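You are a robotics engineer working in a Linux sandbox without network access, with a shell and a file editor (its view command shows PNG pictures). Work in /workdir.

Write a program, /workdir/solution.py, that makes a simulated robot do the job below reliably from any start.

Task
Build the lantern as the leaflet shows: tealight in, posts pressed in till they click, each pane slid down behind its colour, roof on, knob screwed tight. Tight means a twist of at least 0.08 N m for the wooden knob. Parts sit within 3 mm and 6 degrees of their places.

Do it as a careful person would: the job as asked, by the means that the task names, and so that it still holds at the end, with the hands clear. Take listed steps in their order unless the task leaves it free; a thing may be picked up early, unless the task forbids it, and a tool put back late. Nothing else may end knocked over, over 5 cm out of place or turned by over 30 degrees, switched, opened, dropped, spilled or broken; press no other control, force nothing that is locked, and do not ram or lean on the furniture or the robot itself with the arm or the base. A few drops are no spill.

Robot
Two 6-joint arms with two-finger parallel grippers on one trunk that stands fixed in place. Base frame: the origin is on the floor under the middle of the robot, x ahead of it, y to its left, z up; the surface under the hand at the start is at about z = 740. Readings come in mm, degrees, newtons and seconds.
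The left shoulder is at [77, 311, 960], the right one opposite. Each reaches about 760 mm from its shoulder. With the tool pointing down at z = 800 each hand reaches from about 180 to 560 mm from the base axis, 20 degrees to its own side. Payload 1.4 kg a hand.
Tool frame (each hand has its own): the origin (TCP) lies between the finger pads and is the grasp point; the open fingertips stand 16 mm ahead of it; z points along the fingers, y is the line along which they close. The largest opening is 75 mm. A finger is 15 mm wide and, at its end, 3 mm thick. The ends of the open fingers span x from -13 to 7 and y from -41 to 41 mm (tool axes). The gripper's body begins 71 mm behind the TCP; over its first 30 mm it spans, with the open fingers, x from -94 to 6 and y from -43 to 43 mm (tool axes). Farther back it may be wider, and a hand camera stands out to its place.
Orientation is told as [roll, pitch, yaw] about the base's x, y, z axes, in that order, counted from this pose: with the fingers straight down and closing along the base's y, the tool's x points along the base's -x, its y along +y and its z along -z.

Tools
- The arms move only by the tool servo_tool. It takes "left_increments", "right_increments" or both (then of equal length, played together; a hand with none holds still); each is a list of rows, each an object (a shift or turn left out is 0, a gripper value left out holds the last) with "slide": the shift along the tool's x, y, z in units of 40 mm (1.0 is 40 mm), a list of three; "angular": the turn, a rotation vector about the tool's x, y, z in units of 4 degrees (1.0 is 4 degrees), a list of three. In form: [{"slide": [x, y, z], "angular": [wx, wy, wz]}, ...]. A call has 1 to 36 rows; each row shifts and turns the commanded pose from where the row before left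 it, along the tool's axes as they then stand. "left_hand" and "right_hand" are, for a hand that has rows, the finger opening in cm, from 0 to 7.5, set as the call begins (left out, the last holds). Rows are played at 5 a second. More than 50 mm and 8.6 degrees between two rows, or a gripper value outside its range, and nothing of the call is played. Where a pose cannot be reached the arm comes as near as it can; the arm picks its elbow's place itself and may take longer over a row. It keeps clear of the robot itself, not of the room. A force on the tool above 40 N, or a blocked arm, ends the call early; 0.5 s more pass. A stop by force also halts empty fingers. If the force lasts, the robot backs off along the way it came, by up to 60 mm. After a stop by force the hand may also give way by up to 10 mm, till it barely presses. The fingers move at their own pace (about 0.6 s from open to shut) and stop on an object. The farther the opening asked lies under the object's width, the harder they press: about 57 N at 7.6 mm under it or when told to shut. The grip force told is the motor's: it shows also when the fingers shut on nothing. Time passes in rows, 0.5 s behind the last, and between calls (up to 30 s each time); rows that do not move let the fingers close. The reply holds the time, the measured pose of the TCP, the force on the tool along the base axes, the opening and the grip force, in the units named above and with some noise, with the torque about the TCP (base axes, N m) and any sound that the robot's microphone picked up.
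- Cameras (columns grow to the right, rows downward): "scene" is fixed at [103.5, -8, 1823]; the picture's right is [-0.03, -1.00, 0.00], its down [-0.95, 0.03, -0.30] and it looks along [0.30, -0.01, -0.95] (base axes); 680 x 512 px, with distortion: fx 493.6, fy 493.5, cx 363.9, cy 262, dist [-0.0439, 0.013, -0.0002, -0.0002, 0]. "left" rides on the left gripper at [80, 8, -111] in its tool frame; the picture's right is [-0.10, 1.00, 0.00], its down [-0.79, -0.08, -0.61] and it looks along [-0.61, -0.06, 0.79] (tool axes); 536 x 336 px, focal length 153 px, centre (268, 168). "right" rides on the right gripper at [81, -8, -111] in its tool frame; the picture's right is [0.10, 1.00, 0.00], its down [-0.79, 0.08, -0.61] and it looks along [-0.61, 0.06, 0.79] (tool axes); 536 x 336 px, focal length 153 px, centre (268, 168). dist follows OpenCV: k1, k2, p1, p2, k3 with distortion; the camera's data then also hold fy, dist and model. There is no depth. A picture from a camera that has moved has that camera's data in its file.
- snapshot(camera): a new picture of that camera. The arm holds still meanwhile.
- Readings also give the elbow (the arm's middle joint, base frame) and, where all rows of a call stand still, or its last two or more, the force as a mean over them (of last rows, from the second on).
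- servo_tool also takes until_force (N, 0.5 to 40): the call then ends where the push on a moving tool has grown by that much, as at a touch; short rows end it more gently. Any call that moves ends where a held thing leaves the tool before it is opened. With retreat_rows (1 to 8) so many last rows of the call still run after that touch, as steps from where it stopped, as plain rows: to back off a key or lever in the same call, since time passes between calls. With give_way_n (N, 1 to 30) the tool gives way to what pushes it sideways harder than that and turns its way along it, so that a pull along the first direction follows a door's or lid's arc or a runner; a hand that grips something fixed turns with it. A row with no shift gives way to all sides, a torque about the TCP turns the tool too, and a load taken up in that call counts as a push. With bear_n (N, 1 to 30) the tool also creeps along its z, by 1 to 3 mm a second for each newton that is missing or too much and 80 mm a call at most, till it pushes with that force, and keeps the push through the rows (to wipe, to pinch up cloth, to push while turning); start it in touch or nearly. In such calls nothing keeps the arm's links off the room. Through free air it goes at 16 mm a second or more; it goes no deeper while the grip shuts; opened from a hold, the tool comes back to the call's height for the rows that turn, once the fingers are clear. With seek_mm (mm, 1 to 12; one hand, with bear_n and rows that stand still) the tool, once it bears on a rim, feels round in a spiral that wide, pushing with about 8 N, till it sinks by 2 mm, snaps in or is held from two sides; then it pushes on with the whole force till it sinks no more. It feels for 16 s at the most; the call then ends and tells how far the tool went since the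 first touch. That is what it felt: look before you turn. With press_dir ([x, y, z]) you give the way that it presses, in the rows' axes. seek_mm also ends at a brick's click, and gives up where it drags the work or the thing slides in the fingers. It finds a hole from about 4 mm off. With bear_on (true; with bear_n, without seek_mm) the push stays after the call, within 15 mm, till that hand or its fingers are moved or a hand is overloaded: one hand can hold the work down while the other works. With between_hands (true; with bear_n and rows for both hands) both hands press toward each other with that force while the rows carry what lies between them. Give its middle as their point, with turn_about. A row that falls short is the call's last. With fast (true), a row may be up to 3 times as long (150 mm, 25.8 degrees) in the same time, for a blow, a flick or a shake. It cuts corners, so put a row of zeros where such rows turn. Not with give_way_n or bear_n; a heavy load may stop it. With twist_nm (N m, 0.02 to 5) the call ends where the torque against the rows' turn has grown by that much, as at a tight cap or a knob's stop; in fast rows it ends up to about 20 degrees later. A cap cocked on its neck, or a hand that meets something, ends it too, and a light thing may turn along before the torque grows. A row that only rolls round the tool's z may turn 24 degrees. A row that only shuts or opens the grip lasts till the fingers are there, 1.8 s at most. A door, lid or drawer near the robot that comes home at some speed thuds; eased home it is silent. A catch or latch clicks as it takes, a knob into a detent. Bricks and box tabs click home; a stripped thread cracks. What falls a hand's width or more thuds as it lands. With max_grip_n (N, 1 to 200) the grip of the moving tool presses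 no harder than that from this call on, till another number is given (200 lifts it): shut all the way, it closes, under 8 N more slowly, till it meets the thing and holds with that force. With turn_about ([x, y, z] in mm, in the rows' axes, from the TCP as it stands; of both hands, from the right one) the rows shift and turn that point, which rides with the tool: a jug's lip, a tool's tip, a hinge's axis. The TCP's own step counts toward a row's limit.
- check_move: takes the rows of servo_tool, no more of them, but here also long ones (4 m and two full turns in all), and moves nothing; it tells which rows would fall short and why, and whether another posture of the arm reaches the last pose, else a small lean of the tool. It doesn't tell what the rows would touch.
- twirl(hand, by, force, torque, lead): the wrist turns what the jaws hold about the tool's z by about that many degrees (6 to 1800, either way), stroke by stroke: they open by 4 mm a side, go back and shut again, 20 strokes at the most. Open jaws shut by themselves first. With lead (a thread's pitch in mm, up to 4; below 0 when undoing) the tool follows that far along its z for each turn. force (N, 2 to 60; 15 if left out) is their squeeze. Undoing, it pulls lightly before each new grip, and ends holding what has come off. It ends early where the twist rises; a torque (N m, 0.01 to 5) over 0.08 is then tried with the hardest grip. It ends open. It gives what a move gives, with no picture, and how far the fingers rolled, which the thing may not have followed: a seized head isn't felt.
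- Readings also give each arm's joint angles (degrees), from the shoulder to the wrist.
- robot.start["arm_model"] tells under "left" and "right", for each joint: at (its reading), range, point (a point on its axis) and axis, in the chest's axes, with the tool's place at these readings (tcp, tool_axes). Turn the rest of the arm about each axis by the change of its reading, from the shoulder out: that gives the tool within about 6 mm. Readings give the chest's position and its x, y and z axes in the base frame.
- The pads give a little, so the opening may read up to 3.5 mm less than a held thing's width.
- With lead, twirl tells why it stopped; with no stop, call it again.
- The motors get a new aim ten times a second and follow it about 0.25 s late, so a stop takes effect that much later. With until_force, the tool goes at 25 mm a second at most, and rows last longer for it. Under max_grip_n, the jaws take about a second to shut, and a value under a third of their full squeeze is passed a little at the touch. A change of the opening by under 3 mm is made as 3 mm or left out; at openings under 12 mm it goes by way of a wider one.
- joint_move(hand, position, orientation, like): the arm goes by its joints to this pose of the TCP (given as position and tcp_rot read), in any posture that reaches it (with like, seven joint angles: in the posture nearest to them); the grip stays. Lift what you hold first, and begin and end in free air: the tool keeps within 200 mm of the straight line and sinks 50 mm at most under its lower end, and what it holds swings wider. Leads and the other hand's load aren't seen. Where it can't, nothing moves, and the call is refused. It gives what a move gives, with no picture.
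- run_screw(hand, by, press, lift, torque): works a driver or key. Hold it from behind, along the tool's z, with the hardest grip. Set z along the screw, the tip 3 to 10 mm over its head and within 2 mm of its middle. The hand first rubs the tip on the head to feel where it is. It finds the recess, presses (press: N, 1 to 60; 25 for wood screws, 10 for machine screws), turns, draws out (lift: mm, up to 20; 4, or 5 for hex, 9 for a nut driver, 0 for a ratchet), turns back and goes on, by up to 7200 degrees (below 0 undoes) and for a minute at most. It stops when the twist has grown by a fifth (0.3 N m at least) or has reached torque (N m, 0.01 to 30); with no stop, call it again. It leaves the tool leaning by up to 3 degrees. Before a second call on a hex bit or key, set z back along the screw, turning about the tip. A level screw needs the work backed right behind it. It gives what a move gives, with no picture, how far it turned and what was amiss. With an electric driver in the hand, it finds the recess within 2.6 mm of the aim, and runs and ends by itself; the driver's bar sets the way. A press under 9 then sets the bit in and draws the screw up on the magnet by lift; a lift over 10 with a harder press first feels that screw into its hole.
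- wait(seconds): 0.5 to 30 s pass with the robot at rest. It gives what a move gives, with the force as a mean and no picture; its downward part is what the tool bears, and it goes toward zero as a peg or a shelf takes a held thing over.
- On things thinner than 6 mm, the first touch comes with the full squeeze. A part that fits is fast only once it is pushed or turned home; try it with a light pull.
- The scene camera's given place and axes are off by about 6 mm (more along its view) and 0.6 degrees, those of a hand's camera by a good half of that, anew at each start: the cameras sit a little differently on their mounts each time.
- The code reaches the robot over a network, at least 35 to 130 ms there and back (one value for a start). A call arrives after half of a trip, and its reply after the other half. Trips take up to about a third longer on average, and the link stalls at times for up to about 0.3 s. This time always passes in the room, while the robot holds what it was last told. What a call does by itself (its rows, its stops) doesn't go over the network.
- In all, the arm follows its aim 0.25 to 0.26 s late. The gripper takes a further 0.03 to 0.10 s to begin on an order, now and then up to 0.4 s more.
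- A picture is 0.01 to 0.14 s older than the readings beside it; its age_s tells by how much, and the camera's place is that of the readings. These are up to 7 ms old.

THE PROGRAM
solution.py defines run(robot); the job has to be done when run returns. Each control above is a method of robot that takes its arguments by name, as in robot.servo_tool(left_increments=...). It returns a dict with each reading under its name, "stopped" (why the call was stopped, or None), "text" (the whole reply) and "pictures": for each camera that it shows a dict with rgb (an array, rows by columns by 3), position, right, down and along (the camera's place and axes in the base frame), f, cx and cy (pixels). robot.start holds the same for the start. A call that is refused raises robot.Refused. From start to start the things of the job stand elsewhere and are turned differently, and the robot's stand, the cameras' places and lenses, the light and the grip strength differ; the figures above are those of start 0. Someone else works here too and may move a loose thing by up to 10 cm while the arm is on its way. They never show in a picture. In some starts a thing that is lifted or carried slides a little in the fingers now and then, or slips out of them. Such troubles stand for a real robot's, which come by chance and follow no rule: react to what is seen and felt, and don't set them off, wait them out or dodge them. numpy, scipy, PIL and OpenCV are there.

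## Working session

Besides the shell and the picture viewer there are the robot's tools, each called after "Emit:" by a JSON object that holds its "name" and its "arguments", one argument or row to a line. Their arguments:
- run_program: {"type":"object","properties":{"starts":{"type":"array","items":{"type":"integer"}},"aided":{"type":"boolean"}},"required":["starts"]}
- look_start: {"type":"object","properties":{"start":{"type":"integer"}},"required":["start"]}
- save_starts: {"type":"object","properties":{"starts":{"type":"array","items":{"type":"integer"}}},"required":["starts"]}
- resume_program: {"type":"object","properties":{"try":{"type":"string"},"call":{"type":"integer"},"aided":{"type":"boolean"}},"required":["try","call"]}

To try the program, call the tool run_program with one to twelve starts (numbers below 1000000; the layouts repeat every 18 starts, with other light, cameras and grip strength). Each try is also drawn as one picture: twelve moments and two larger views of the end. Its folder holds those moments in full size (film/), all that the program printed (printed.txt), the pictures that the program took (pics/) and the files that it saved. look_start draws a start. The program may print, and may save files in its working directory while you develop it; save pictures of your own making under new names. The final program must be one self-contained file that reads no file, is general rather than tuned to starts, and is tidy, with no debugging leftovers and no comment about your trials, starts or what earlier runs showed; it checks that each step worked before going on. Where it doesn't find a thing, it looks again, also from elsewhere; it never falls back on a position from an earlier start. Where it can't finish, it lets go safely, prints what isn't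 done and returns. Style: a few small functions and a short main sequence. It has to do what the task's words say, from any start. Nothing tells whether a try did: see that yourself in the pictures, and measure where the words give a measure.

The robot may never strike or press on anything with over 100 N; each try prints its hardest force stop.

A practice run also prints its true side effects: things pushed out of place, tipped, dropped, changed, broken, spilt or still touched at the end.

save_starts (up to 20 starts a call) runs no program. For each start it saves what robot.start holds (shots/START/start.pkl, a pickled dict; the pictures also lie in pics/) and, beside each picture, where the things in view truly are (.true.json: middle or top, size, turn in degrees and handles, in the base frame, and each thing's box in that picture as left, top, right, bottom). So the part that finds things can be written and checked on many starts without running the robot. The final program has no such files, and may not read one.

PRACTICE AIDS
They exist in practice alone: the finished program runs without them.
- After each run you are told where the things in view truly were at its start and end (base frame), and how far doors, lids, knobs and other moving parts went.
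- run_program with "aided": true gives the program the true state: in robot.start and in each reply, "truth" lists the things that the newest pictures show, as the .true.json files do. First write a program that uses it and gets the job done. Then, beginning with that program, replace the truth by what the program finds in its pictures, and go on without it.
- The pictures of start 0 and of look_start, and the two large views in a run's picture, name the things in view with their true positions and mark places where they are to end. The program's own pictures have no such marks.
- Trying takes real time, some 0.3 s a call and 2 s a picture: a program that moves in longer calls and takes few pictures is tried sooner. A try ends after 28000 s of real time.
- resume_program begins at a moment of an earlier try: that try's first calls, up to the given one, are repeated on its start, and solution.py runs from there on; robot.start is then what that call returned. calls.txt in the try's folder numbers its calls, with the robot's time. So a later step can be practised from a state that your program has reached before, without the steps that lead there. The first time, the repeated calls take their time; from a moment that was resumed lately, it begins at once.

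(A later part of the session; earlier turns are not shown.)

Emit:
{"name": "run_program", "arguments": {
  "starts": [300,301,302,303,304,305,306,307,308,309,310,311],
  "aided": false
}}

```text
start 300: the program ran to its end; ended at 941 s after 636 calls; force stops 0; side effects: none; picture: runs/066_start300/film.png
truly, at the start (base frame, mm): beeswax tealight middle [413.0, -453.0, 747.0], turned -86.0 degrees; red glass pane middle [442.0, -265.0, 798.0], turned -90.0 degrees; blue glass pane middle [542.0, -150.0, 798.0], turned -90.0 degrees; yellow glass pane middle [442.0, -155.0, 798.0], turned -90.0 degrees; green glass pane middle [542.0, -260.0, 798.0], turned -90.0 degrees; lantern roof middle [449.0, 230.0, 777.0], turned -82.0 degrees; grooved lantern post middle [553.0, 325.0, 807.0], turned -90.0 degrees; grooved lantern post middle [553.0, 265.0, 807.0], turned -90.0 degrees; grooved lantern post middle [553.0, 205.0, 807.0], turned -90.0 degrees; grooved lantern post middle [553.0, 145.0, 807.0], turned -90.0 degrees; wooden knob middle [493.0, 391.0, 762.0], turned 45.0 degrees; slate lantern base middle [485.0, 10.0, 759.0], turned -90.0 degrees; lantern board middle [485.0, 10.0, 752.0], turned -90.0 degrees; purple moon cloth middle [418.0, 605.0, 763.0], its own corners [[350.0, 643.0, 740.0], [337.0, 532.0, 741.0], [557.0, 514.0, 740.0], [476.0, 714.0, 740.0]], 38% lying open
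truly, at the end (base frame, mm): red glass pane middle [443.0, 9.0, 818.0], turned -90.0 degrees; blue glass pane middle [486.0, -35.0, 818.0], turned 180.0 degrees; lantern roof middle [487.0, 9.0, 891.0], turned -89.0 degrees; grooved lantern post middle [443.0, 53.0, 814.0], turned -90.0 degrees; grooved lantern post middle [443.0, -35.0, 814.0], turned -90.0 degrees; grooved lantern post middle [531.0, -35.0, 814.0], turned 180.0 degrees; wooden knob middle [487.0, 9.0, 927.0], turned -153.0 degrees; slate lantern base middle [487.0, 9.0, 759.0], turned -90.0 degrees; lantern board middle [486.0, 10.0, 752.0], turned -90.0 degrees; lantern leaflet middle [719.0, 85.0, 873.0], turned -91.0 degrees
The lantern is built.

start 301: the program ran to its end; ended at 958 s after 652 calls; force stops 0; side effects: none; picture: runs/066_start301/film.png
truly, at the start (base frame, mm): beeswax tealight middle [525.0, -355.0, 756.0], turned -90.0 degrees; red glass pane middle [442.0, -265.0, 798.0], turned -90.0 degrees; blue glass pane middle [542.0, -150.0, 798.0], turned -90.0 degrees; yellow glass pane middle [442.0, -155.0, 798.0], turned -90.0 degrees; green glass pane middle [542.0, -260.0, 798.0], turned -90.0 degrees; lantern roof middle [449.0, 230.0, 777.0], turned -82.0 degrees; grooved lantern post middle [553.0, 325.0, 807.0], turned -90.0 degrees; grooved lantern post middle [553.0, 265.0, 807.0], turned -90.0 degrees; grooved lantern post middle [553.0, 205.0, 807.0], turned -90.0 degrees; grooved lantern post middle [553.0, 145.0, 807.0], turned -90.0 degrees; wooden knob middle [505.0, 380.0, 766.0], turned -90.0 degrees; purple moon cloth middle [418.0, 605.0, 763.0], its own corners [[350.0, 643.0, 740.0], [337.0, 532.0, 741.0], [557.0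, 514.0, 740.0], [476.0, 714.0, 740.0]], 38% lying open
truly, at the end (base frame, mm): red glass pane middle [443.0, 10.0, 818.0], turned -90.0 degrees; blue glass pane middle [487.0, -35.0, 818.0], turned 180.0 degrees; lantern roof middle [487.0, 9.0, 891.0], turned -179.0 degrees; grooved lantern post middle [443.0, 53.0, 814.0], turned -91.0 degrees; grooved lantern post middle [443.0, -35.0, 814.0], turned -90.0 degrees; grooved lantern post middle [531.0, -35.0, 814.0], turned -90.0 degrees; wooden knob middle [487.0, 9.0, 927.0], turned -44.0 degrees; slate lantern base middle [487.0, 9.0, 759.0], turned -90.0 degrees; lantern board middle [486.0, 9.0, 752.0], turned -90.0 degrees; lantern leaflet middle [721.0, 62.0, 873.0], turned -91.0 degrees
the right arm cannot reach its aim; trying again
The lantern is built.

start 302: the program ran to its end; ended at 906 s after 639 calls; force stops 0; side effects: none; picture: runs/066_start302/film.png
truly, at the start (base frame, mm): beeswax tealight middle [542.0, -376.0, 756.0], turned 125.0 degrees; red glass pane middle [442.0, -265.0, 798.0], turned -90.0 degrees; blue glass pane middle [542.0, -150.0, 798.0], turned -90.0 degrees; yellow glass pane middle [442.0, -155.0, 798.0], turned -90.0 degrees; green glass pane middle [542.0, -260.0, 798.0], turned -90.0 degrees; lantern roof middle [449.0, 230.0, 777.0], turned -82.0 degrees; grooved lantern post middle [553.0, 325.0, 807.0], turned -90.0 degrees; grooved lantern post middle [553.0, 265.0, 807.0], turned -90.0 degrees; grooved lantern post middle [553.0, 205.0, 807.0], turned -90.0 degrees; grooved lantern post middle [553.0, 145.0, 807.0], turned -90.0 degrees; wooden knob middle [498.0, 350.0, 762.0], turned -66.0 degrees; purple moon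 cloth middle [418.0, 605.0, 763.0], its own corners [[350.0, 643.0, 740.0], [337.0, 532.0, 741.0], [557.0, 514.0, 740.0], [476.0, 714.0, 740.0]], 38% lying open
truly, at the end (base frame, mm): red glass pane middle [442.0, 10.0, 818.0], turned -90.0 degrees; blue glass pane middle [487.0, -34.0, 818.0], turned -180.0 degrees; lantern roof middle [487.0, 10.0, 891.0], turned -89.0 degrees; grooved lantern post middle [443.0, 54.0, 814.0], turned -90.0 degrees; grooved lantern post middle [443.0, -34.0, 814.0], turned -90.0 degrees; grooved lantern post middle [531.0, -34.0, 814.0], turned -90.0 degrees; wooden knob middle [487.0, 10.0, 927.0], turned -152.0 degrees; slate lantern base middle [487.0, 10.0, 759.0], turned -90.0 degrees; lantern board middle [486.0, 10.0, 752.0], turned -90.0 degrees; lantern leaflet middle [712.0, 8.0, 873.0], turned -91.0 degrees
The lantern is built.

start 303: the program ran to its end; ended at 925 s after 601 calls; force stops 0; side effects: none; picture: runs/066_start303/film.png
truly, at the start (base frame, mm): beeswax tealight middle [438.0, -445.0, 747.0], turned -28.0 degrees; red glass pane middle [442.0, -265.0, 798.0], turned -90.0 degrees; blue glass pane middle [542.0, -150.0, 798.0], turned -90.0 degrees; yellow glass pane middle [442.0, -155.0, 798.0], turned -90.0 degrees; green glass pane middle [542.0, -260.0, 798.0], turned -90.0 degrees; lantern roof middle [447.0, 247.0, 777.0], turned 101.0 degrees; grooved lantern post middle [553.0, 325.0, 807.0], turned -90.0 degrees; grooved lantern post middle [553.0, 265.0, 807.0], turned -90.0 degrees; grooved lantern post middle [553.0, 205.0, 807.0], turned -90.0 degrees; grooved lantern post middle [553.0, 145.0, 807.0], turned -90.0 degrees; wooden knob middle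 [502.0, 437.0, 753.0], turned -177.0 degrees; purple moon cloth middle [418.0, 605.0, 763.0], its own corners [[350.0, 643.0, 740.0], [337.0, 532.0, 741.0], [557.0, 514.0, 740.0], [476.0, 714.0, 740.0]], 38% lying open
truly, at the end (base frame, mm): red glass pane middle [443.0, 9.0, 818.0], turned -90.0 degrees; blue glass pane middle [486.0, -35.0, 818.0], turned 180.0 degrees; lantern roof middle [487.0, 9.0, 891.0], turned 1.0 degrees; grooved lantern post middle [443.0, 53.0, 814.0], turned -90.0 degrees; grooved lantern post middle [442.0, -35.0, 814.0], turned -91.0 degrees; grooved lantern post middle [530.0, -35.0, 814.0], turned -180.0 degrees; wooden knob middle [487.0, 9.0, 927.0], turned -163.0 degrees; slate lantern base middle [487.0, 9.0, 759.0], turned -90.0 degrees; lantern board middle [486.0, 9.0, 752.0], turned -90.0 degrees; lantern leaflet middle [722.0, 31.0, 873.0], turned -90.0 degrees
The lantern is built.

start 304: the program ran to its end; ended at 851 s after 585 calls; force stops 0; side effects: none; picture: runs/066_start304/film.png
truly, at the start (base frame, mm): beeswax tealight middle [476.0, -462.0, 747.0], turned 174.0 degrees; red glass pane middle [442.0, -265.0, 798.0], turned -90.0 degrees; blue glass pane middle [542.0, -150.0, 798.0], turned -90.0 degrees; yellow glass pane middle [442.0, -155.0, 798.0], turned -90.0 degrees; green glass pane middle [542.0, -260.0, 798.0], turned -90.0 degrees; lantern roof middle [449.0, 230.0, 777.0], turned -82.0 degrees; grooved lantern post middle [553.0, 325.0, 807.0], turned -90.0 degrees; grooved lantern post middle [553.0, 265.0, 807.0], turned -90.0 degrees; grooved lantern post middle [553.0, 205.0, 807.0], turned -90.0 degrees; grooved lantern post middle [553.0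, 145.0, 807.0], turned -90.0 degrees; wooden knob middle [505.0, 380.0, 766.0], turned -90.0 degrees; purple moon cloth middle [418.0, 605.0, 763.0], its own corners [[350.0, 643.0, 740.0], [337.0, 532.0, 741.0], [557.0, 514.0, 740.0], [476.0, 714.0, 740.0]], 38% lying open
truly, at the end (base frame, mm): red glass pane middle [443.0, 10.0, 818.0], turned -90.0 degrees; blue glass pane middle [487.0, -34.0, 818.0], turned 180.0 degrees; lantern roof middle [487.0, 9.0, 891.0], turned -89.0 degrees; grooved lantern post middle [443.0, 53.0, 814.0], turned -90.0 degrees; grooved lantern post middle [443.0, -35.0, 814.0], turned -90.0 degrees; grooved lantern post middle [531.0, -35.0, 814.0], turned -180.0 degrees; wooden knob middle [487.0, 9.0, 927.0], turned -57.0 degrees; slate lantern base middle [487.0, 9.0, 759.0], turned -90.0 degrees; lantern board middle [486.0, 9.0, 752.0], turned -90.0 degrees; lantern leaflet middle [716.0, 0.0, 873.0], turned -88.0 degrees
The lantern is built.

start 305: the program ran to its end; ended at 926 s after 649 calls; force stops 0; side effects: none; picture: runs/066_start305/film.png
truly, at the start (base frame, mm): beeswax tealight middle [534.0, -398.0, 754.0], turned -126.0 degrees; red glass pane middle [442.0, -265.0, 798.0], turned -90.0 degrees; blue glass pane middle [542.0, -150.0, 798.0], turned -90.0 degrees; yellow glass pane middle [442.0, -155.0, 798.0], turned -90.0 degrees; green glass pane middle [542.0, -260.0, 798.0], turned -90.0 degrees; lantern roof middle [449.0, 230.0, 777.0], turned -82.0 degrees; grooved lantern post middle [553.0, 325.0, 807.0], turned -90.0 degrees; grooved lantern post middle [553.0, 265.0, 807.0], turned -90.0 degrees; grooved lantern post middle [553.0, 205.0, 807.0],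 turned -90.0 degrees; grooved lantern post middle [553.0, 145.0, 807.0], turned -90.0 degrees; wooden knob middle [494.0, 429.0, 753.0], turned 33.0 degrees; purple moon cloth middle [418.0, 605.0, 763.0], its own corners [[350.0, 643.0, 740.0], [337.0, 532.0, 741.0], [557.0, 514.0, 740.0], [476.0, 714.0, 740.0]], 38% lying open
truly, at the end (base frame, mm): red glass pane middle [443.0, 10.0, 818.0], turned -90.0 degrees; blue glass pane middle [486.0, -34.0, 818.0], turned 180.0 degrees; lantern roof middle [487.0, 10.0, 891.0], turned -89.0 degrees; grooved lantern post middle [442.0, 54.0, 814.0], turned -91.0 degrees; grooved lantern post middle [442.0, -34.0, 814.0], turned -90.0 degrees; grooved lantern post middle [530.0, -34.0, 814.0], turned -90.0 degrees; wooden knob middle [487.0, 10.0, 927.0], turned -164.0 degrees; slate lantern base middle [486.0, 10.0, 759.0], turned -90.0 degrees; lantern board middle [486.0, 10.0, 752.0], turned -90.0 degrees; lantern leaflet middle [718.0, 4.0, 873.0], turned -91.0 degrees
The lantern is built.

start 306: the program ran to its end; ended at 898 s after 599 calls; force stops 0; side effects: none; picture: runs/066_start306/film.png
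truly, at the start (base frame, mm): beeswax tealight middle [429.0, -436.0, 747.0], turned -18.0 degrees; red glass pane middle [392.0, -265.0, 798.0], turned -90.0 degrees; blue glass pane middle [492.0, -150.0, 798.0], turned -90.0 degrees; yellow glass pane middle [392.0, -155.0, 798.0], turned -90.0 degrees; green glass pane middle [492.0, -260.0, 798.0], turned -90.0 degrees; lantern roof middle [399.0, 230.0, 777.0], turned -82.0 degrees; grooved lantern post middle [503.0, 325.0, 807.0], turned -90.0 degrees; grooved lantern post middle [503.0, 265.0, 807.0], turned -90.0 degrees; grooved lantern post middle [503.0, 205.0, 807.0], turned -90.0 degrees; grooved lantern post middle [503.0, 145.0, 807.0], turned -90.0 degrees; wooden knob middle [455.0, 380.0, 766.0], turned -90.0 degrees; purple moon cloth middle [368.0, 605.0, 763.0], its own corners [[300.0, 643.0, 740.0], [287.0, 532.0, 741.0], [507.0, 514.0, 740.0], [426.0, 714.0, 740.0]], 38% lying open
truly, at the end (base frame, mm): red glass pane middle [393.0, 9.0, 818.0], turned -90.0 degrees; blue glass pane middle [437.0, -35.0, 818.0], turned -180.0 degrees; green glass pane middle [437.0, 54.0, 818.0], turned -180.0 degrees; lantern roof middle [437.0, 9.0, 891.0], turned 1.0 degrees; grooved lantern post middle [393.0, 53.0, 814.0], turned -90.0 degrees; grooved lantern post middle [393.0, -35.0, 814.0], turned -89.0 degrees; grooved lantern post middle [481.0, 53.0, 814.0], turned -89.0 degrees; grooved lantern post middle [481.0, -35.0, 814.0], turned -90.0 degrees; wooden knob middle [437.0, 9.0, 927.0], turned -58.0 degrees; slate lantern base middle [437.0, 9.0, 759.0], turned -90.0 degrees; lantern board middle [436.0, 9.0, 752.0], turned -90.0 degrees; lantern leaflet middle [675.0, 49.0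, 873.0], turned -92.0 degrees
The lantern is built.

start 307: the program ran to its end; ended at 1000 s after 643 calls; force stops 0; side effects: none; picture: runs/066_start307/film.png
truly, at the start (base frame, mm): beeswax tealight middle [540.0, -383.0, 756.0], turned -108.0 degrees; red glass pane middle [442.0, -265.0, 798.0], turned -90.0 degrees; blue glass pane middle [542.0, -150.0, 798.0], turned -90.0 degrees; yellow glass pane middle [442.0, -155.0, 798.0], turned -90.0 degrees; green glass pane middle [542.0, -260.0, 798.0], turned -90.0 degrees; lantern roof middle [449.0, 230.0, 777.0], turned -82.0 degrees; grooved lantern post middle [553.0, 325.0, 807.0], turned -90.0 degrees; grooved lantern post middle [553.0, 265.0, 807.0], turned -90.0 degrees; grooved lantern post middle [553.0, 205.0, 807.0], turned -90.0 degrees; grooved lantern post middle [553.0, 145.0, 807.0], turned -90.0 degrees; wooden knob middle [496.0, 403.0, 762.0], turned 90.0 degrees; purple moon cloth middle [418.0, 605.0, 763.0], its own corners [[350.0, 643.0, 740.0], [337.0, 532.0, 741.0], [557.0, 514.0, 740.0], [476.0, 714.0, 740.0]], 38% lying open
truly, at the end (base frame, mm): red glass pane middle [442.0, 10.0, 818.0], turned -90.0 degrees; blue glass pane middle [486.0, -34.0, 818.0], turned -180.0 degrees; lantern roof middle [487.0, 10.0, 891.0], turned -89.0 degrees; grooved lantern post middle [443.0, 54.0, 814.0], turned -91.0 degrees; grooved lantern post middle [443.0, -34.0, 814.0], turned -90.0 degrees; grooved lantern post middle [531.0, -34.0, 814.0], turned -90.0 degrees; wooden knob middle [487.0, 10.0, 927.0], turned -151.0 degrees; slate lantern base middle [487.0, 10.0, 759.0], turned -90.0 degrees; lantern board middle [486.0, 10.0, 752.0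], turned -90.0 degrees; lantern leaflet middle [711.0, 23.0, 873.0], turned -91.0 degrees
The lantern is built.

start 308: the program ran to its end; ended at 864 s after 598 calls; force stops 0; side effects: none; picture: runs/066_start308/film.png
truly, at the start (base frame, mm): beeswax tealight middle [510.0, -380.0, 756.0], turned -113.0 degrees; red glass pane middle [442.0, -265.0, 798.0], turned -90.0 degrees; blue glass pane middle [542.0, -150.0, 798.0], turned -90.0 degrees; yellow glass pane middle [442.0, -155.0, 798.0], turned -90.0 degrees; green glass pane middle [542.0, -260.0, 798.0], turned -90.0 degrees; lantern roof middle [434.0, 234.0, 777.0], turned -61.0 degrees; grooved lantern post middle [553.0, 325.0, 807.0], turned -90.0 degrees; grooved lantern post middle [553.0, 265.0, 807.0], turned -90.0 degrees; grooved lantern post middle [553.0, 205.0, 807.0], turned -90.0 degrees; grooved lantern post middle [553.0, 145.0, 807.0], turned -90.0 degrees; wooden knob middle [505.0, 380.0, 766.0], turned -90.0 degrees; purple moon cloth middle [418.0, 605.0, 763.0], its own corners [[350.0, 643.0, 740.0], [337.0, 532.0, 741.0], [557.0, 514.0, 740.0], [476.0, 714.0, 740.0]], 38% lying open
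truly, at the end (base frame, mm): red glass pane middle [443.0, 9.0, 818.0], turned -90.0 degrees; blue glass pane middle [486.0, -35.0, 818.0], turned 180.0 degrees; green glass pane middle [487.0, 53.0, 818.0], turned -180.0 degrees; lantern roof middle [487.0, 9.0, 891.0], turned -89.0 degrees; grooved lantern post middle [443.0, 53.0, 814.0], turned -91.0 degrees; grooved lantern post middle [443.0, -35.0, 814.0], turned -90.0 degrees; grooved lantern post middle [531.0, -35.0, 814.0], turned -90.0 degrees; wooden knob middle [487.0, 9.0, 927.0], turned -71.0 degrees; slate lantern base middle [487.0, 9.0, 759.0], turned -90.0 degrees; lantern board middle [486.0, 9.0, 752.0], turned -90.0 degrees; lantern leaflet middle [724.0, 57.0, 873.0], turned -92.0 degrees
The lantern is built.

start 309: the program ran to its end; ended at 959 s after 653 calls; force stops 0; side effects: none; picture: runs/066_start309/film.png
truly, at the start (base frame, mm): beeswax tealight middle [511.0, -470.0, 747.0], turned -77.0 degrees; red glass pane middle [442.0, -265.0, 798.0], turned -90.0 degrees; blue glass pane middle [542.0, -150.0, 798.0], turned -90.0 degrees; yellow glass pane middle [442.0, -155.0, 798.0], turned -90.0 degrees; green glass pane middle [542.0, -260.0, 798.0], turned -90.0 degrees; lantern roof middle [449.0, 230.0, 777.0], turned -82.0 degrees; grooved lantern post middle [553.0, 325.0, 807.0], turned -90.0 degrees; grooved lantern post middle [553.0, 265.0, 807.0], turned -90.0 degrees; grooved lantern post middle [553.0, 205.0, 807.0], turned -90.0 degrees; grooved lantern post middle [553.0, 145.0, 807.0], turned -90.0 degrees; wooden knob middle [461.0, 455.0, 753.0], turned -53.0 degrees; purple moon cloth middle [418.0, 605.0, 763.0], its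 own corners [[350.0, 643.0, 740.0], [337.0, 532.0, 741.0], [557.0, 514.0, 740.0], [476.0, 714.0, 740.0]], 38% lying open
truly, at the end (base frame, mm): red glass pane middle [443.0, 10.0, 818.0], turned -90.0 degrees; blue glass pane middle [487.0, -35.0, 818.0], turned 180.0 degrees; lantern roof middle [487.0, 9.0, 891.0], turned -89.0 degrees; grooved lantern post middle [443.0, 53.0, 814.0], turned -91.0 degrees; grooved lantern post middle [443.0, -35.0, 814.0], turned -90.0 degrees; grooved lantern post middle [531.0, -35.0, 814.0], turned -90.0 degrees; wooden knob middle [487.0, 9.0, 927.0], turned 91.0 degrees; slate lantern base middle [487.0, 9.0, 759.0], turned -90.0 degrees; lantern board middle [486.0, 10.0, 752.0], turned -90.0 degrees; lantern leaflet middle [717.0, 10.0, 873.0], turned -91.0 degrees
the left arm met something; trying again
The lantern is built.

start 310: the program ran to its end; ended at 858 s after 587 calls; force stops 0; side effects: none; picture: runs/066_start310/film.png
truly, at the start (base frame, mm): beeswax tealight middle [525.0, -355.0, 756.0], turned -90.0 degrees; red glass pane middle [442.0, -265.0, 798.0], turned -90.0 degrees; blue glass pane middle [542.0, -150.0, 798.0], turned -90.0 degrees; yellow glass pane middle [442.0, -155.0, 798.0], turned -90.0 degrees; green glass pane middle [542.0, -260.0, 798.0], turned -90.0 degrees; lantern roof middle [449.0, 230.0, 777.0], turned -82.0 degrees; grooved lantern post middle [553.0, 325.0, 807.0], turned -90.0 degrees; grooved lantern post middle [553.0, 265.0, 807.0], turned -90.0 degrees; grooved lantern post middle [553.0, 205.0, 807.0], turned -90.0 degrees; grooved lantern post middle [553.0, 145.0, 807.0], turned -90.0 degrees; wooden knob middle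 [493.0, 441.0, 753.0], turned 166.0 degrees; purple moon cloth middle [418.0, 605.0, 763.0], its own corners [[350.0, 643.0, 740.0], [337.0, 532.0, 741.0], [557.0, 514.0, 740.0], [476.0, 714.0, 740.0]], 38% lying open
truly, at the end (base frame, mm): red glass pane middle [442.0, 9.0, 818.0], turned -90.0 degrees; blue glass pane middle [486.0, -35.0, 818.0], turned -180.0 degrees; lantern roof middle [486.0, 9.0, 891.0], turned -179.0 degrees; grooved lantern post middle [442.0, 53.0, 814.0], turned -90.0 degrees; grooved lantern post middle [442.0, -35.0, 814.0], turned -90.0 degrees; grooved lantern post middle [530.0, -35.0, 814.0], turned -91.0 degrees; wooden knob middle [486.0, 9.0, 927.0], turned -165.0 degrees; slate lantern base middle [486.0, 9.0, 759.0], turned -90.0 degrees; lantern board middle [486.0, 10.0, 752.0], turned -90.0 degrees; lantern leaflet middle [717.0, 48.0, 873.0], turned -89.0 degrees
The lantern is built.

start 311: the program ran to its end; ended at 1000 s after 656 calls; force stops 0; side effects: none; picture: runs/066_start311/film.png
truly, at the start (base frame, mm): beeswax tealight middle [472.0, -396.0, 755.0], turned -168.0 degrees; red glass pane middle [392.0, -265.0, 798.0], turned -90.0 degrees; blue glass pane middle [492.0, -150.0, 798.0], turned -90.0 degrees; yellow glass pane middle [392.0, -155.0, 798.0], turned -90.0 degrees; green glass pane middle [492.0, -260.0, 798.0], turned -90.0 degrees; lantern roof middle [399.0, 230.0, 777.0], turned -82.0 degrees; grooved lantern post middle [503.0, 325.0, 807.0], turned -90.0 degrees; grooved lantern post middle [503.0, 265.0, 807.0], turned -90.0 degrees; grooved lantern post middle [503.0, 205.0, 807.0], turned -90.0 degrees; grooved lantern post middle [503.0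, 145.0, 807.0], turned -90.0 degrees; wooden knob middle [443.0, 341.0, 762.0], turned 157.0 degrees; purple moon cloth middle [368.0, 605.0, 763.0], its own corners [[300.0, 643.0, 740.0], [287.0, 532.0, 741.0], [507.0, 514.0, 740.0], [426.0, 714.0, 740.0]], 38% lying open
truly, at the end (base frame, mm): red glass pane middle [392.0, 9.0, 818.0], turned -90.0 degrees; blue glass pane middle [436.0, -35.0, 818.0], turned 180.0 degrees; lantern roof middle [436.0, 9.0, 891.0], turned 1.0 degrees; grooved lantern post middle [392.0, 53.0, 814.0], turned 90.0 degrees; grooved lantern post middle [392.0, -35.0, 814.0], turned -91.0 degrees; grooved lantern post middle [480.0, -35.0, 814.0], turned -90.0 degrees; wooden knob middle [436.0, 9.0, 927.0], turned -165.0 degrees; slate lantern base middle [436.0, 9.0, 759.0], turned -90.0 degrees; lantern board middle [436.0, 10.0, 752.0], turned -90.0 degrees; lantern leaflet middle [669.0, 30.0, 873.0], turned -90.0 degrees
the left arm met something; trying again
The lantern is built.
```

```bash
cd /workdir; cp solution.py tmp/solution_066.py; rm -rf tmp/src_066; cp -r src tmp/src_066; ls runs/066_start309 runs/066_start309/film; cat src/d_arm.py
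```

```text
runs/066_start309:
calls.txt
film
film.png
pics
printed.txt
solution.py

runs/066_start309/film:
00_0s.png
01_39s.png
02_74s.png
03_108s.png
04_155s.png
05_214s.png
06_332s.png
07_458s.png
08_602s.png
09_705s.png
10_837s.png
11_959s.png
# ------------------------------------------------------------------ the arms

DETOURS = [(0, 0, 40), (0, 0, 80), (-50, 0, 40), (-50, 0, 100), (0, 50, 50), (-110, 0, 50), (-40, -50, 50), (0, 0, 140)]
STIFFNESS = np.array([4.5, 4.5, 10, 0.23, 0.21, 0.18])      # of the joints, in N m a degree


class Kinematics:
    JOINTS = [0, 1, 3, 4, 5, 6]

    def __init__(self, start, side):
        model, chest = start["arm_model"][side], np.array(start["chest position"])
        self.at, self.range, self.point, self.axis = (np.array(model[k], float)[self.JOINTS]
                                                      for k in ("at", "range", "point", "axis"))
        self.point, self.axis = self.point + chest, unit(self.axis)
        self.range[2, 0] = 20       # the arm never straightens its elbow more than this
        self.easy = self.range + [12, -12]
        self.home = pose(Rotation.from_matrix(np.array(model["tool_axes"]).T).as_matrix(), chest + model["tcp"])

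    def chain(self, q):
        """The tool's pose, and each joint's point and axis in the tool's frame."""
        T, points, axes = np.eye(4), [], []
        for point, axis, R in zip(self.point, self.axis, rot(self.axis * (q - self.at)[:, None])):
            points.append(apply(T, point))
            axes.append(T[:3, :3] @ axis)
            T = T @ pose(R, point - R @ point)
        T = T @ self.home
        return T, apply(inv(T), points), np.array(axes) @ T[:3, :3]

    def forward(self, q):
        """The tool's pose, and how it shifts and turns along its own axes for a degree of each joint."""
        T, points, axes = self.chain(q)
        return T, np.hstack([np.radians(np.cross(points, axes)), axes]).T

    def motors(self, q):
        """The poses of the wrist's two motors in the tool's frame. The second one stands out to a side."""
        _, points, (*_, a, b, _) = self.chain(q)
        b = b * np.sign(b @ (points[4] - points[5]))
        return [pose(np.c_[b, np.cross(a, b), a], points[3]), pose(np.c_[a, np.cross(b, a), b], points[4] + 24 * b)]

    def solve(self, goal, q):
        """Joint angles for a pose and the degrees left to the nearest limit (below 0: out of reach)."""
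        scale = np.array([1, 1, 1, 4, 4, 4.0])
        for _ in range(20):
            T, J = self.forward(q)
            error, J = gap(T, goal) * scale, J * scale[:, None]
            if norm(error) < 0.1:
                return q, min((q - self.range[:, 0]).min(), (self.range[:, 1] - q).min())
            for _ in range(2):      # the second time without the joints that stand at their limits
                step = np.linalg.solve(J.T @ J + 0.05 * np.eye(6), J.T @ error)
                J = J * (np.clip(q + step, *self.range.T) != q)
            q = np.clip(q + step * 30 / max(30, np.abs(step).max()), *self.range.T)
        return q, -norm(error)


class Drift:
    """Learns how the true tool pose differs from its reading: joint offsets, a misplaced kit and a smooth rest."""

    def __init__(self):
        self.seen = []

    @staticmethod
    def causes(T, J):
        R, kit = T[:3, :3], np.zeros((6, 6))
        kit[:3, :3], kit[3:, 3:] = R.T, R.T
        kit[:3, 3:] = R.T @ np.radians(np.cross(np.eye(3), T[:3, 3])).T
        return np.hstack([J * [1, 1, 1.2, 2, 2, 3], kit * [12, 12, 5, .3, .3, 3], np.diag([1.5, 1.5, 1.5, .5, .5, .5])])

    @staticmethod
    def covariance(q1, causes1, q2, causes2):
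        near = np.exp(-.5 * (norm(q1[:, None] - q2) / 30) ** 2)
        return causes1 @ causes2.T + np.kron(near, variances(1, 1, 1, .2, .2, .2))

    def add(self, q, causes, error, spread):
        self.seen = self.seen[:4] + self.seen[4:][-45:] + [(q, causes, error, spread)]
        q, causes, error, spread = zip(*self.seen)
        self.q, self.all_causes = np.array(q), np.vstack(causes)
        play = np.r_[np.full(len(q) - 1, 0.4), 0.15] ** 2
        noise = block_diag(*spread) + np.kron(np.diag(play), variances(1, 1, 1, .25, .25, .25))
        self.inverse = np.linalg.inv(self.covariance(self.q, self.all_causes, self.q, self.all_causes) + noise)
        self.weights = self.inverse @ np.concatenate(error)

    def predict(self, q, causes):
        own = self.covariance(q[None], causes, q[None], causes)
        if not self.seen:
            return np.zeros(6), own
        cross = self.covariance(q[None], causes, self.q, self.all_causes)
        return cross @ self.weights, own - cross @ self.inverse @ cross.T


class Arm:
    """One arm and its camera. Poses given to it are true poses in the kit's frame."""

    def __init__(self, robot, side, bench):
        self.robot, self.side, self.bench = robot, side, bench
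        self.sign = 1 if side == "left" else -1
        self.kin, self.drift = Kinematics(robot.start, side), Drift()
        self.clicked = False
        self.note(robot.start)
        self.command, self.opening, self.gains = self.reading, 75, []
        self.mount = self.given_mount = inv(self.reading) @ View(robot.start["pictures"][side]).read

    def note(self, reply):
        turn = Rotation.from_euler("xyz", reply[self.side + "_tcp_rot"], degrees=True).as_matrix()
        self.reading = pose(turn @ DOWN, reply[self.side + "_position"])
        self.q = np.array(reply[self.side + "_joint angles"])[Kinematics.JOINTS]
        self.width, self.reply = reply[self.side + "_grip_width"], reply
        self.clicked |= "snap" in reply.get("text", "")

    def estimate(self, reading, q):
        """The reading in the kit's frame, what may set the tool off it, and by how much (mean and covariance)."""
        T = inv(self.bench.frame) @ reading
        causes = Drift.causes(T, self.kin.forward(q)[1])
        return (T, causes) + self.drift.predict(q, causes)

    def truly(self, reading, q):
        T, _, error, _ = self.estimate(reading, q)
        return T @ nudge(error)

    @property
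    def T(self):
        return self.truly(self.reading, self.q)

    @property
    def lag(self):
        """How far the tool stays above its aim: friction, and whatever it bears on."""
        return self.reading[2, 3] - self.command[2, 3]

    @property
    def other(self):
        return self.bench.right if self is self.bench.left else self.bench.left

    @property
    def load(self):
        return next((part for part in self.bench.parts if part.carrier is self), None)

    def aim(self, goal):
        """The reading at which the tool truly is at the goal, its joint angles and their margin."""
        reading, q = self.bench.frame @ goal, self.kin.at
        for _ in range(3):
            q, margin = self.kin.solve(reading, q)
            if margin < -60:
                break
            reading = self.bench.frame @ goal @ inv(nudge(self.estimate(reading, q)[2]))
        return reading, q, margin

    def room(self, T, q, opening, but=None, load=None):
        """How far the hand at pose T, its wrist at joint angles q and its load stay from everything else."""
        own = [(hand_shape(round(opening), self.sign), T)] + ([(load.shape, T @ load.local)] if load else [])
        wrist = [(MOTOR, T @ P) for P in self.kin.motors(q)]
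        things = [(SURROUNDINGS, np.eye(4)), (TRUNK, inv(self.bench.frame))]
        things += [(p.shape, p.T) for p in self.bench.known() if p not in (but, load)]
        other = hand_shape(round(self.other.width), -self.sign), self.other.T
        return min([clearance(*mine, *other) - 25 for mine in own]
                   + [clearance(*mine, *thing) for mine in own + wrist for thing in things])

    def effort(self, goals, opening, but=None, slack=0):
        """How awkward these poses are, from want of room or of reach; infinite where they cannot be had."""
        room = margin = 30
        for goal in goals:
            _, q, spare = self.aim(goal)
            margin = min(margin, spare + slack)
            if margin < 2 or (room := min(room, self.room(goal, q, opening, but) + slack)) <= -1:
                return np.inf
        return 6 * np.exp(-room / 2.5) + 15 / margin

    def play(self, waypoints, step=30.0, turn=7.0, rest=0, **options):
        """Run the commanded pose through the waypoints (readings) in straight pieces."""
        path = [self.command]
        for goal in waypoints:
            start, d = path[-1], gap(path[-1], goal)
            n = int(np.ceil(max(norm(d[:3]) / step, norm(d[3:]) / turn, 1e-3)))
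            for k in range(n):      # the robot takes a row in tenths of a mm and hundredths of a degree
                row = gap(path[-1], start @ nudge(d * (k + 1) / n))
                path.append(path[-1] @ nudge(np.r_[row[:3].round(1), row[3:].round(2)]))
        path += [path[-1]] * rest
        options[self.side + "_hand"] = self.opening / 10
        for k in range(0, len(path) - 1, 36):
            part = path[k:k + 37]
            rows = [{"slide": (d[:3] / 40).tolist(), "angular": (d[3:] / 4).tolist()} for d in map(gap, part, part[1:])]
            try:
                reply = self.robot.servo_tool(**{self.side + "_increments": rows}, **options)
            except self.robot.Refused as refusal:
                raise Trouble(f"a move of the {self.side} arm was refused ({refusal})") from None
            self.note(reply)
            self.other.note(reply)
            short = "out of reach" in reply["text"]
            self.command = self.reading if short or reply["stopped"] else part[-1]
            if short or reply["stopped"] and "twist_nm" not in options:
                raise Trouble(f"the {self.side} arm " + ("cannot reach its aim" if short else "met something"))

    def line(self, *goals, **options):
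        self.play([self.aim(goal)[0] for goal in goals], **options)

    def swing(self, q):
        """Go by the joints, so that every pose on the way is within reach."""
        steps = np.linspace(self.q, q, int(np.abs(q - self.q).max() / 6) + 2)[1:]
        self.play([self.kin.forward(s)[0] for s in steps], step=45, turn=8.4)

    def scout(self, stops):
        """Along a way through these joint angles: the stretch, the pose and the lacking share of the wanted room."""
        stretch, steps = zip(*[(k + 1, q) for k, (a, b) in enumerate(zip(stops, stops[1:]))
                               for q in np.linspace(a, b, int(np.abs(b - a).max() / 3) + 2)])
        path = np.array([self.truly(self.kin.forward(q)[0], q) for q in steps])
        room = np.array([self.room(T, q, max(self.opening, self.width), load=self.load) for T, q in zip(path, steps)])
        wanted = np.minimum(*[room[k] - 2 + 0.2 * norm(path[:, :3, 3] - path[k, :3, 3]) for k in (0, -1)]).clip(max=20)
        return stops, stretch, path, ((wanted - room) / wanted.clip(5)).clip(0)

    def travel(self, goal):
        """Go to the goal directly or, where things stand in the way, over and round them."""
        _, end, margin = self.aim(goal)
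        stops, stretch, path, lack = self.scout([self.q, end])
        for _ in range(3):
            ways, k = [(stops, stretch, path, lack)], lack.argmax()
            for x, y, z in DETOURS:
                if ways[-1][-1].max() > 0.1:
                    via = np.clip(self.aim(shift(x, y * self.sign, z) @ path[k])[1], *self.kin.easy.T)
                    ways.append(self.scout(stops[:stretch[k]] + [via] + stops[stretch[k]:]))
            stops, stretch, path, lack = min(ways, key=lambda way: norm(way[-1].clip(0.1) - 0.1))
        if margin < 0 or lack.max() > 0.6:
            raise Trouble(f"the {self.side} arm finds no free way")
        for q in stops[1:]:
            self.swing(q)

    def settle(self, goal, within=0.7):
        """Trim the command until friction no longer keeps the tool off the goal, but force nothing."""
        for _ in range(3):
            error, lead = gap(self.T, goal), gap(self.reading, self.command)
            if max(norm(error[:3]), norm(error[3:])) > within and norm(lead[:3]) < 9:
                self.play([self.command @ nudge(0.7 * error)])

    def lead(self, force):
        """By how much the command must lead, along the tool's axes, for the soft joints to push with this force."""
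        J = self.kin.forward(self.q)[1]
        return J @ (np.degrees(J[:3].T @ self.T[:3, :3].T @ force) / 1000 / STIFFNESS)

    def ease(self):
        """Stop pushing."""
        if norm(gap(self.command, self.reading)) > 0.1:
            self.play([self.reading], step=5)

    def fingers(self, opening, **options):
        self.opening = opening
        self.play([], rest=5, **options)

    def snapshot(self):
        view = View(self.robot.snapshot(camera=self.side)["pictures"][self.side], np.median(self.gains or [1], axis=0))
        self.reading = view.read @ inv(self.given_mount)
        return view

    def find_fingers(self, views):
        """The camera sits a little off its given place: measure by how much from the fingers' outline."""
        fingers = Shape(*finger_pieces(self.width, "body", sections=FINGER[:5]), step=2, plain=True)
        given, y = inv(self.given_mount), self.width / 2 + 4
        inside = apply(given, grid([-20, -10, 0], [-y, y], [-35, -25]))     # their colour, as this camera shows it
        fingers.colour[:, :3] = np.median(np.vstack([view.sample(view.rgb, view.pixels(inside)) for view in views]), 0)
        tries = grid(*[np.arange(-8, 8.1, 1.6)] * 2, np.arange(-18, 18.1, 3), [0], [0], [0])
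        x = tries[sum(search(view, fingers, given, nudge(tries) @ given, self) for view in views).argmax(), :3]
        x, _, found = fit(lambda x: [(view, fingers, shift(*x) @ given, self) for view in views], variances(3, 3, 6), x)
        self.mount = self.given_mount @ shift(*-x)
        return found > 0.45

    def furnish(self, view, camera):
        """Give a picture its camera's pose, and tell it what may hide things in it."""
        view.T, hands = camera, {self: inv(self.mount), self.other: inv(camera) @ self.other.T}
        view.blockers = [(arm, hand_shape(round(arm.width)), T) for arm, T in hands.items()]
        view.blockers += [(p, p.shape, hands[p.carrier] @ p.local if p.carrier in hands else inv(camera) @ p.T)
                          for p in self.bench.known()]

    def locate(self, view):
        """Find where the camera and the lantern's base stand from the kit's edges, and learn from it."""
        T, causes, error, spread = self.estimate(self.reading, self.q)
        board, base, x = self.bench.board, self.bench.base, np.zeros(9)
        prior = block_diag(4 * spread + variances(1, 1, 1, .3, .3, .3), base.spread)

        def camera(x):
            return T @ nudge(error + x[:6]) @ self.mount

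        def base_pose(x):
            return base.T @ shift(x[6], x[7]) @ spin(x[8])

        def terms(x):
            return [(view, BOARD, inv(camera(x)), board), (view, base.shape, inv(camera(x)) @ base_pose(x), base)]

        self.furnish(view, camera(x))
        if np.trace(spread[3:, 3:]) > 1:
            turns = nudge(grid([0], [0], [0], *[np.arange(-7, 7.1)] * 2, np.arange(-6, 6.1, 2)))
            best = turns[sum(search(view, shape, P, turns @ P, owner) for _, shape, P, owner in terms(x)).argmax()]
            x[:6] = gap(T, camera(x) @ inv(best) @ inv(self.mount)) - error
            x = fit(terms, prior, x, (7, 6, 5, 4))[0]
            self.furnish(view, camera(x))
        x, spread, view.found = fit(terms, prior, x)
        if view.found > 0.35:
            self.drift.add(self.q, causes, error + x[:6], spread[:6, :6])
            base.local, base.spread = base_pose(x), spread[6:, 6:] + variances(.3, .3, .2)
        self.furnish(view, self.T @ self.mount)
        return view

    def balance(self, view):
        """The board's wood tells this camera's colour cast and brightness."""
        wood = apply(inv(view.T), grid(np.arange(-90, 91, 15), np.arange(-390, 391, 15), [BOARD_TOP]))
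        wood = view.pixels(wood[view.shows(wood)])
        if len(wood) > 60 and view.found > 0.35:
            gain = COLOURS["wood"][:3] / np.median(view.sample(view.rgb, wood), 0)
            self.gains.append(gain * np.median(self.gains or [1], axis=0))

    def look(self):
        view = self.locate(self.snapshot())
        self.balance(view)
        return view


class Part:
    """A thing that rides with its carrier (the base or a hand) or stands free; its pose is None till it is found."""

    def __init__(self, name, shape, T=None, kind=None, home=None):
        self.name, self.shape, self.kind, self.home = name, shape, kind, home
        self.carrier, self.local, self.spread = None, T, variances(1, 1, 1, 1, 1, 1)
        self.source = self.grip = None      # where and how it was last taken

    @property
    def T(self):
        return self.carrier.T @ self.local if self.carrier else self.local

    @property
    def handled(self):
        return self.source is not None

    @property
    def is_pane(self):
        return self.kind.colour in PANE_COLOURS

    def put(self, T, carrier=None):
        self.carrier, self.local = carrier, inv(carrier.T) @ T if carrier else T


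class Bench:
    """The two arms and what is known of the kit."""

    def __init__(self, robot):
        self.frame, self.parts = np.eye(4), []
        self.board, self.base = Part("board", BOARD, np.eye(4)), None
        self.left, self.right = Arm(robot, "left", self), Arm(robot, "right", self)

    def known(self):
        return [part for part in [self.board, self.base] + self.parts if part.local is not None]
```

View /workdir/runs/066_start309/film.png

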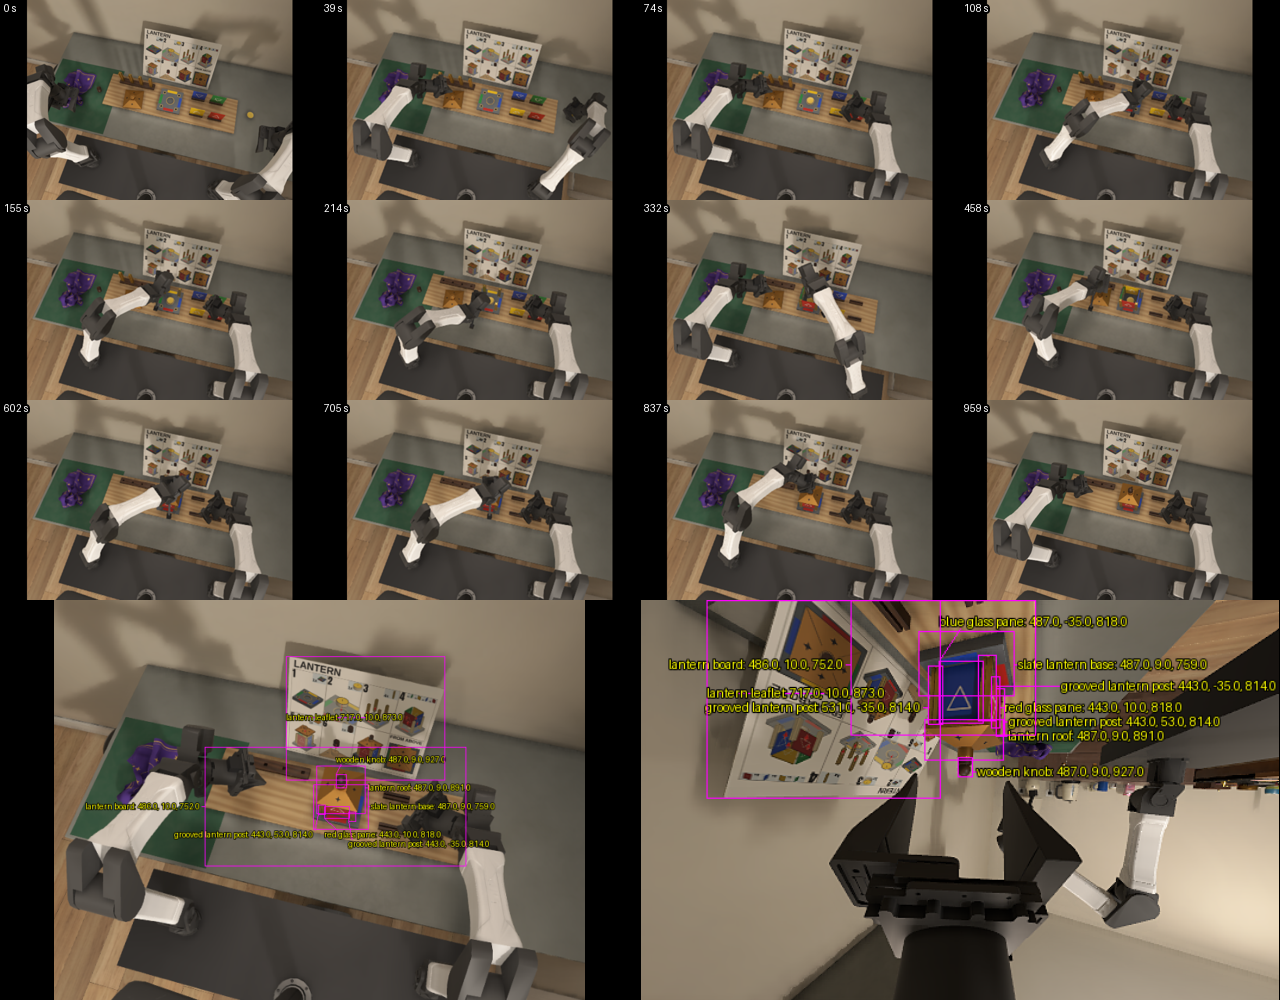

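```bash
cd /workdir; head -c 1500 runs/066_start309/calls.txt; echo; echo ...; for s in 309 311 301; do echo == $s; grep -n -i -E "stop|block|reach|short|left the|slip|thud" runs/066_start$s/calls.txt | cut -c1-330 | tail -12; done; ls runs/066_start309/pics | head; ls runs/066_start309/pics | wc -l
```

```text
1 2.2 s servo_tool
2 2.2 s snapshot
3 4.4 s servo_tool
4 4.5 s snapshot
5 6.4 s servo_tool
6 6.5 s snapshot
7 8.3 s servo_tool
8 8.4 s snapshot
9 10.5 s servo_tool
10 10.5 s snapshot
11 12.7 s servo_tool
12 12.8 s snapshot
13 15.5 s servo_tool
14 15.5 s snapshot
15 17.2 s servo_tool
16 17.2 s snapshot
17 19.5 s servo_tool
18 19.6 s snapshot
19 22.4 s servo_tool
20 22.4 s snapshot
21 26.1 s servo_tool
22 28.2 s servo_tool
23 30.4 s servo_tool
24 30.4 s snapshot
25 32.7 s servo_tool
26 32.8 s snapshot
27 36.4 s servo_tool
28 36.4 s snapshot
29 37.6 s servo_tool
30 37.6 s snapshot
31 38.7 s servo_tool
32 38.8 s snapshot
33 39.7 s servo_tool
34 40.5 s servo_tool
35 41.2 s servo_tool
36 44.4 s servo_tool
37 45.9 s servo_tool
38 46.0 s snapshot
39 50.0 s servo_tool
40 51.6 s servo_tool
41 53.4 s servo_tool
42 53.4 s snapshot
43 53.6 s snapshot
44 55.5 s servo_tool
45 55.6 s snapshot
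46 55.7 s snapshot
47 57.7 s servo_tool
48 58.5 s servo_tool
49 59.2 s servo_tool
50 60.2 s servo_tool
51 61.4 s servo_tool
52 62.5 s servo_tool
53 63.5 s servo_tool
54 64.7 s servo_tool
55 65.8 s servo_tool
56 66.8 s servo_tool
57 69.0 s servo_tool
58 70.5 s servo_tool
59 70.6 s snapshot
60 70.7 s snapshot
61 73.8 s servo_tool
62 79.1 s servo_tool
63 82.1 s servo_tool
64 82.1 s snapshot
65 83.3 s servo_tool
66 83.3 s snapshot
67 85.1 s servo_tool
68 85.1 s snapshot
69 86.0 s servo_tool
70 87.8 s servo_tool
71 90.0 s servo_tool
72 90.0 s snapshot
73 91.9 s servo_tool
74 92.0 s snapshot
75 92.1 s snapsho
...
== 309
== 311
== 301
000_left.json
000_left.png
000_right.json
000_right.png
000_scene.json
000_scene.png
002_right.json
002_right.png
004_left.json
004_left.png
320
```

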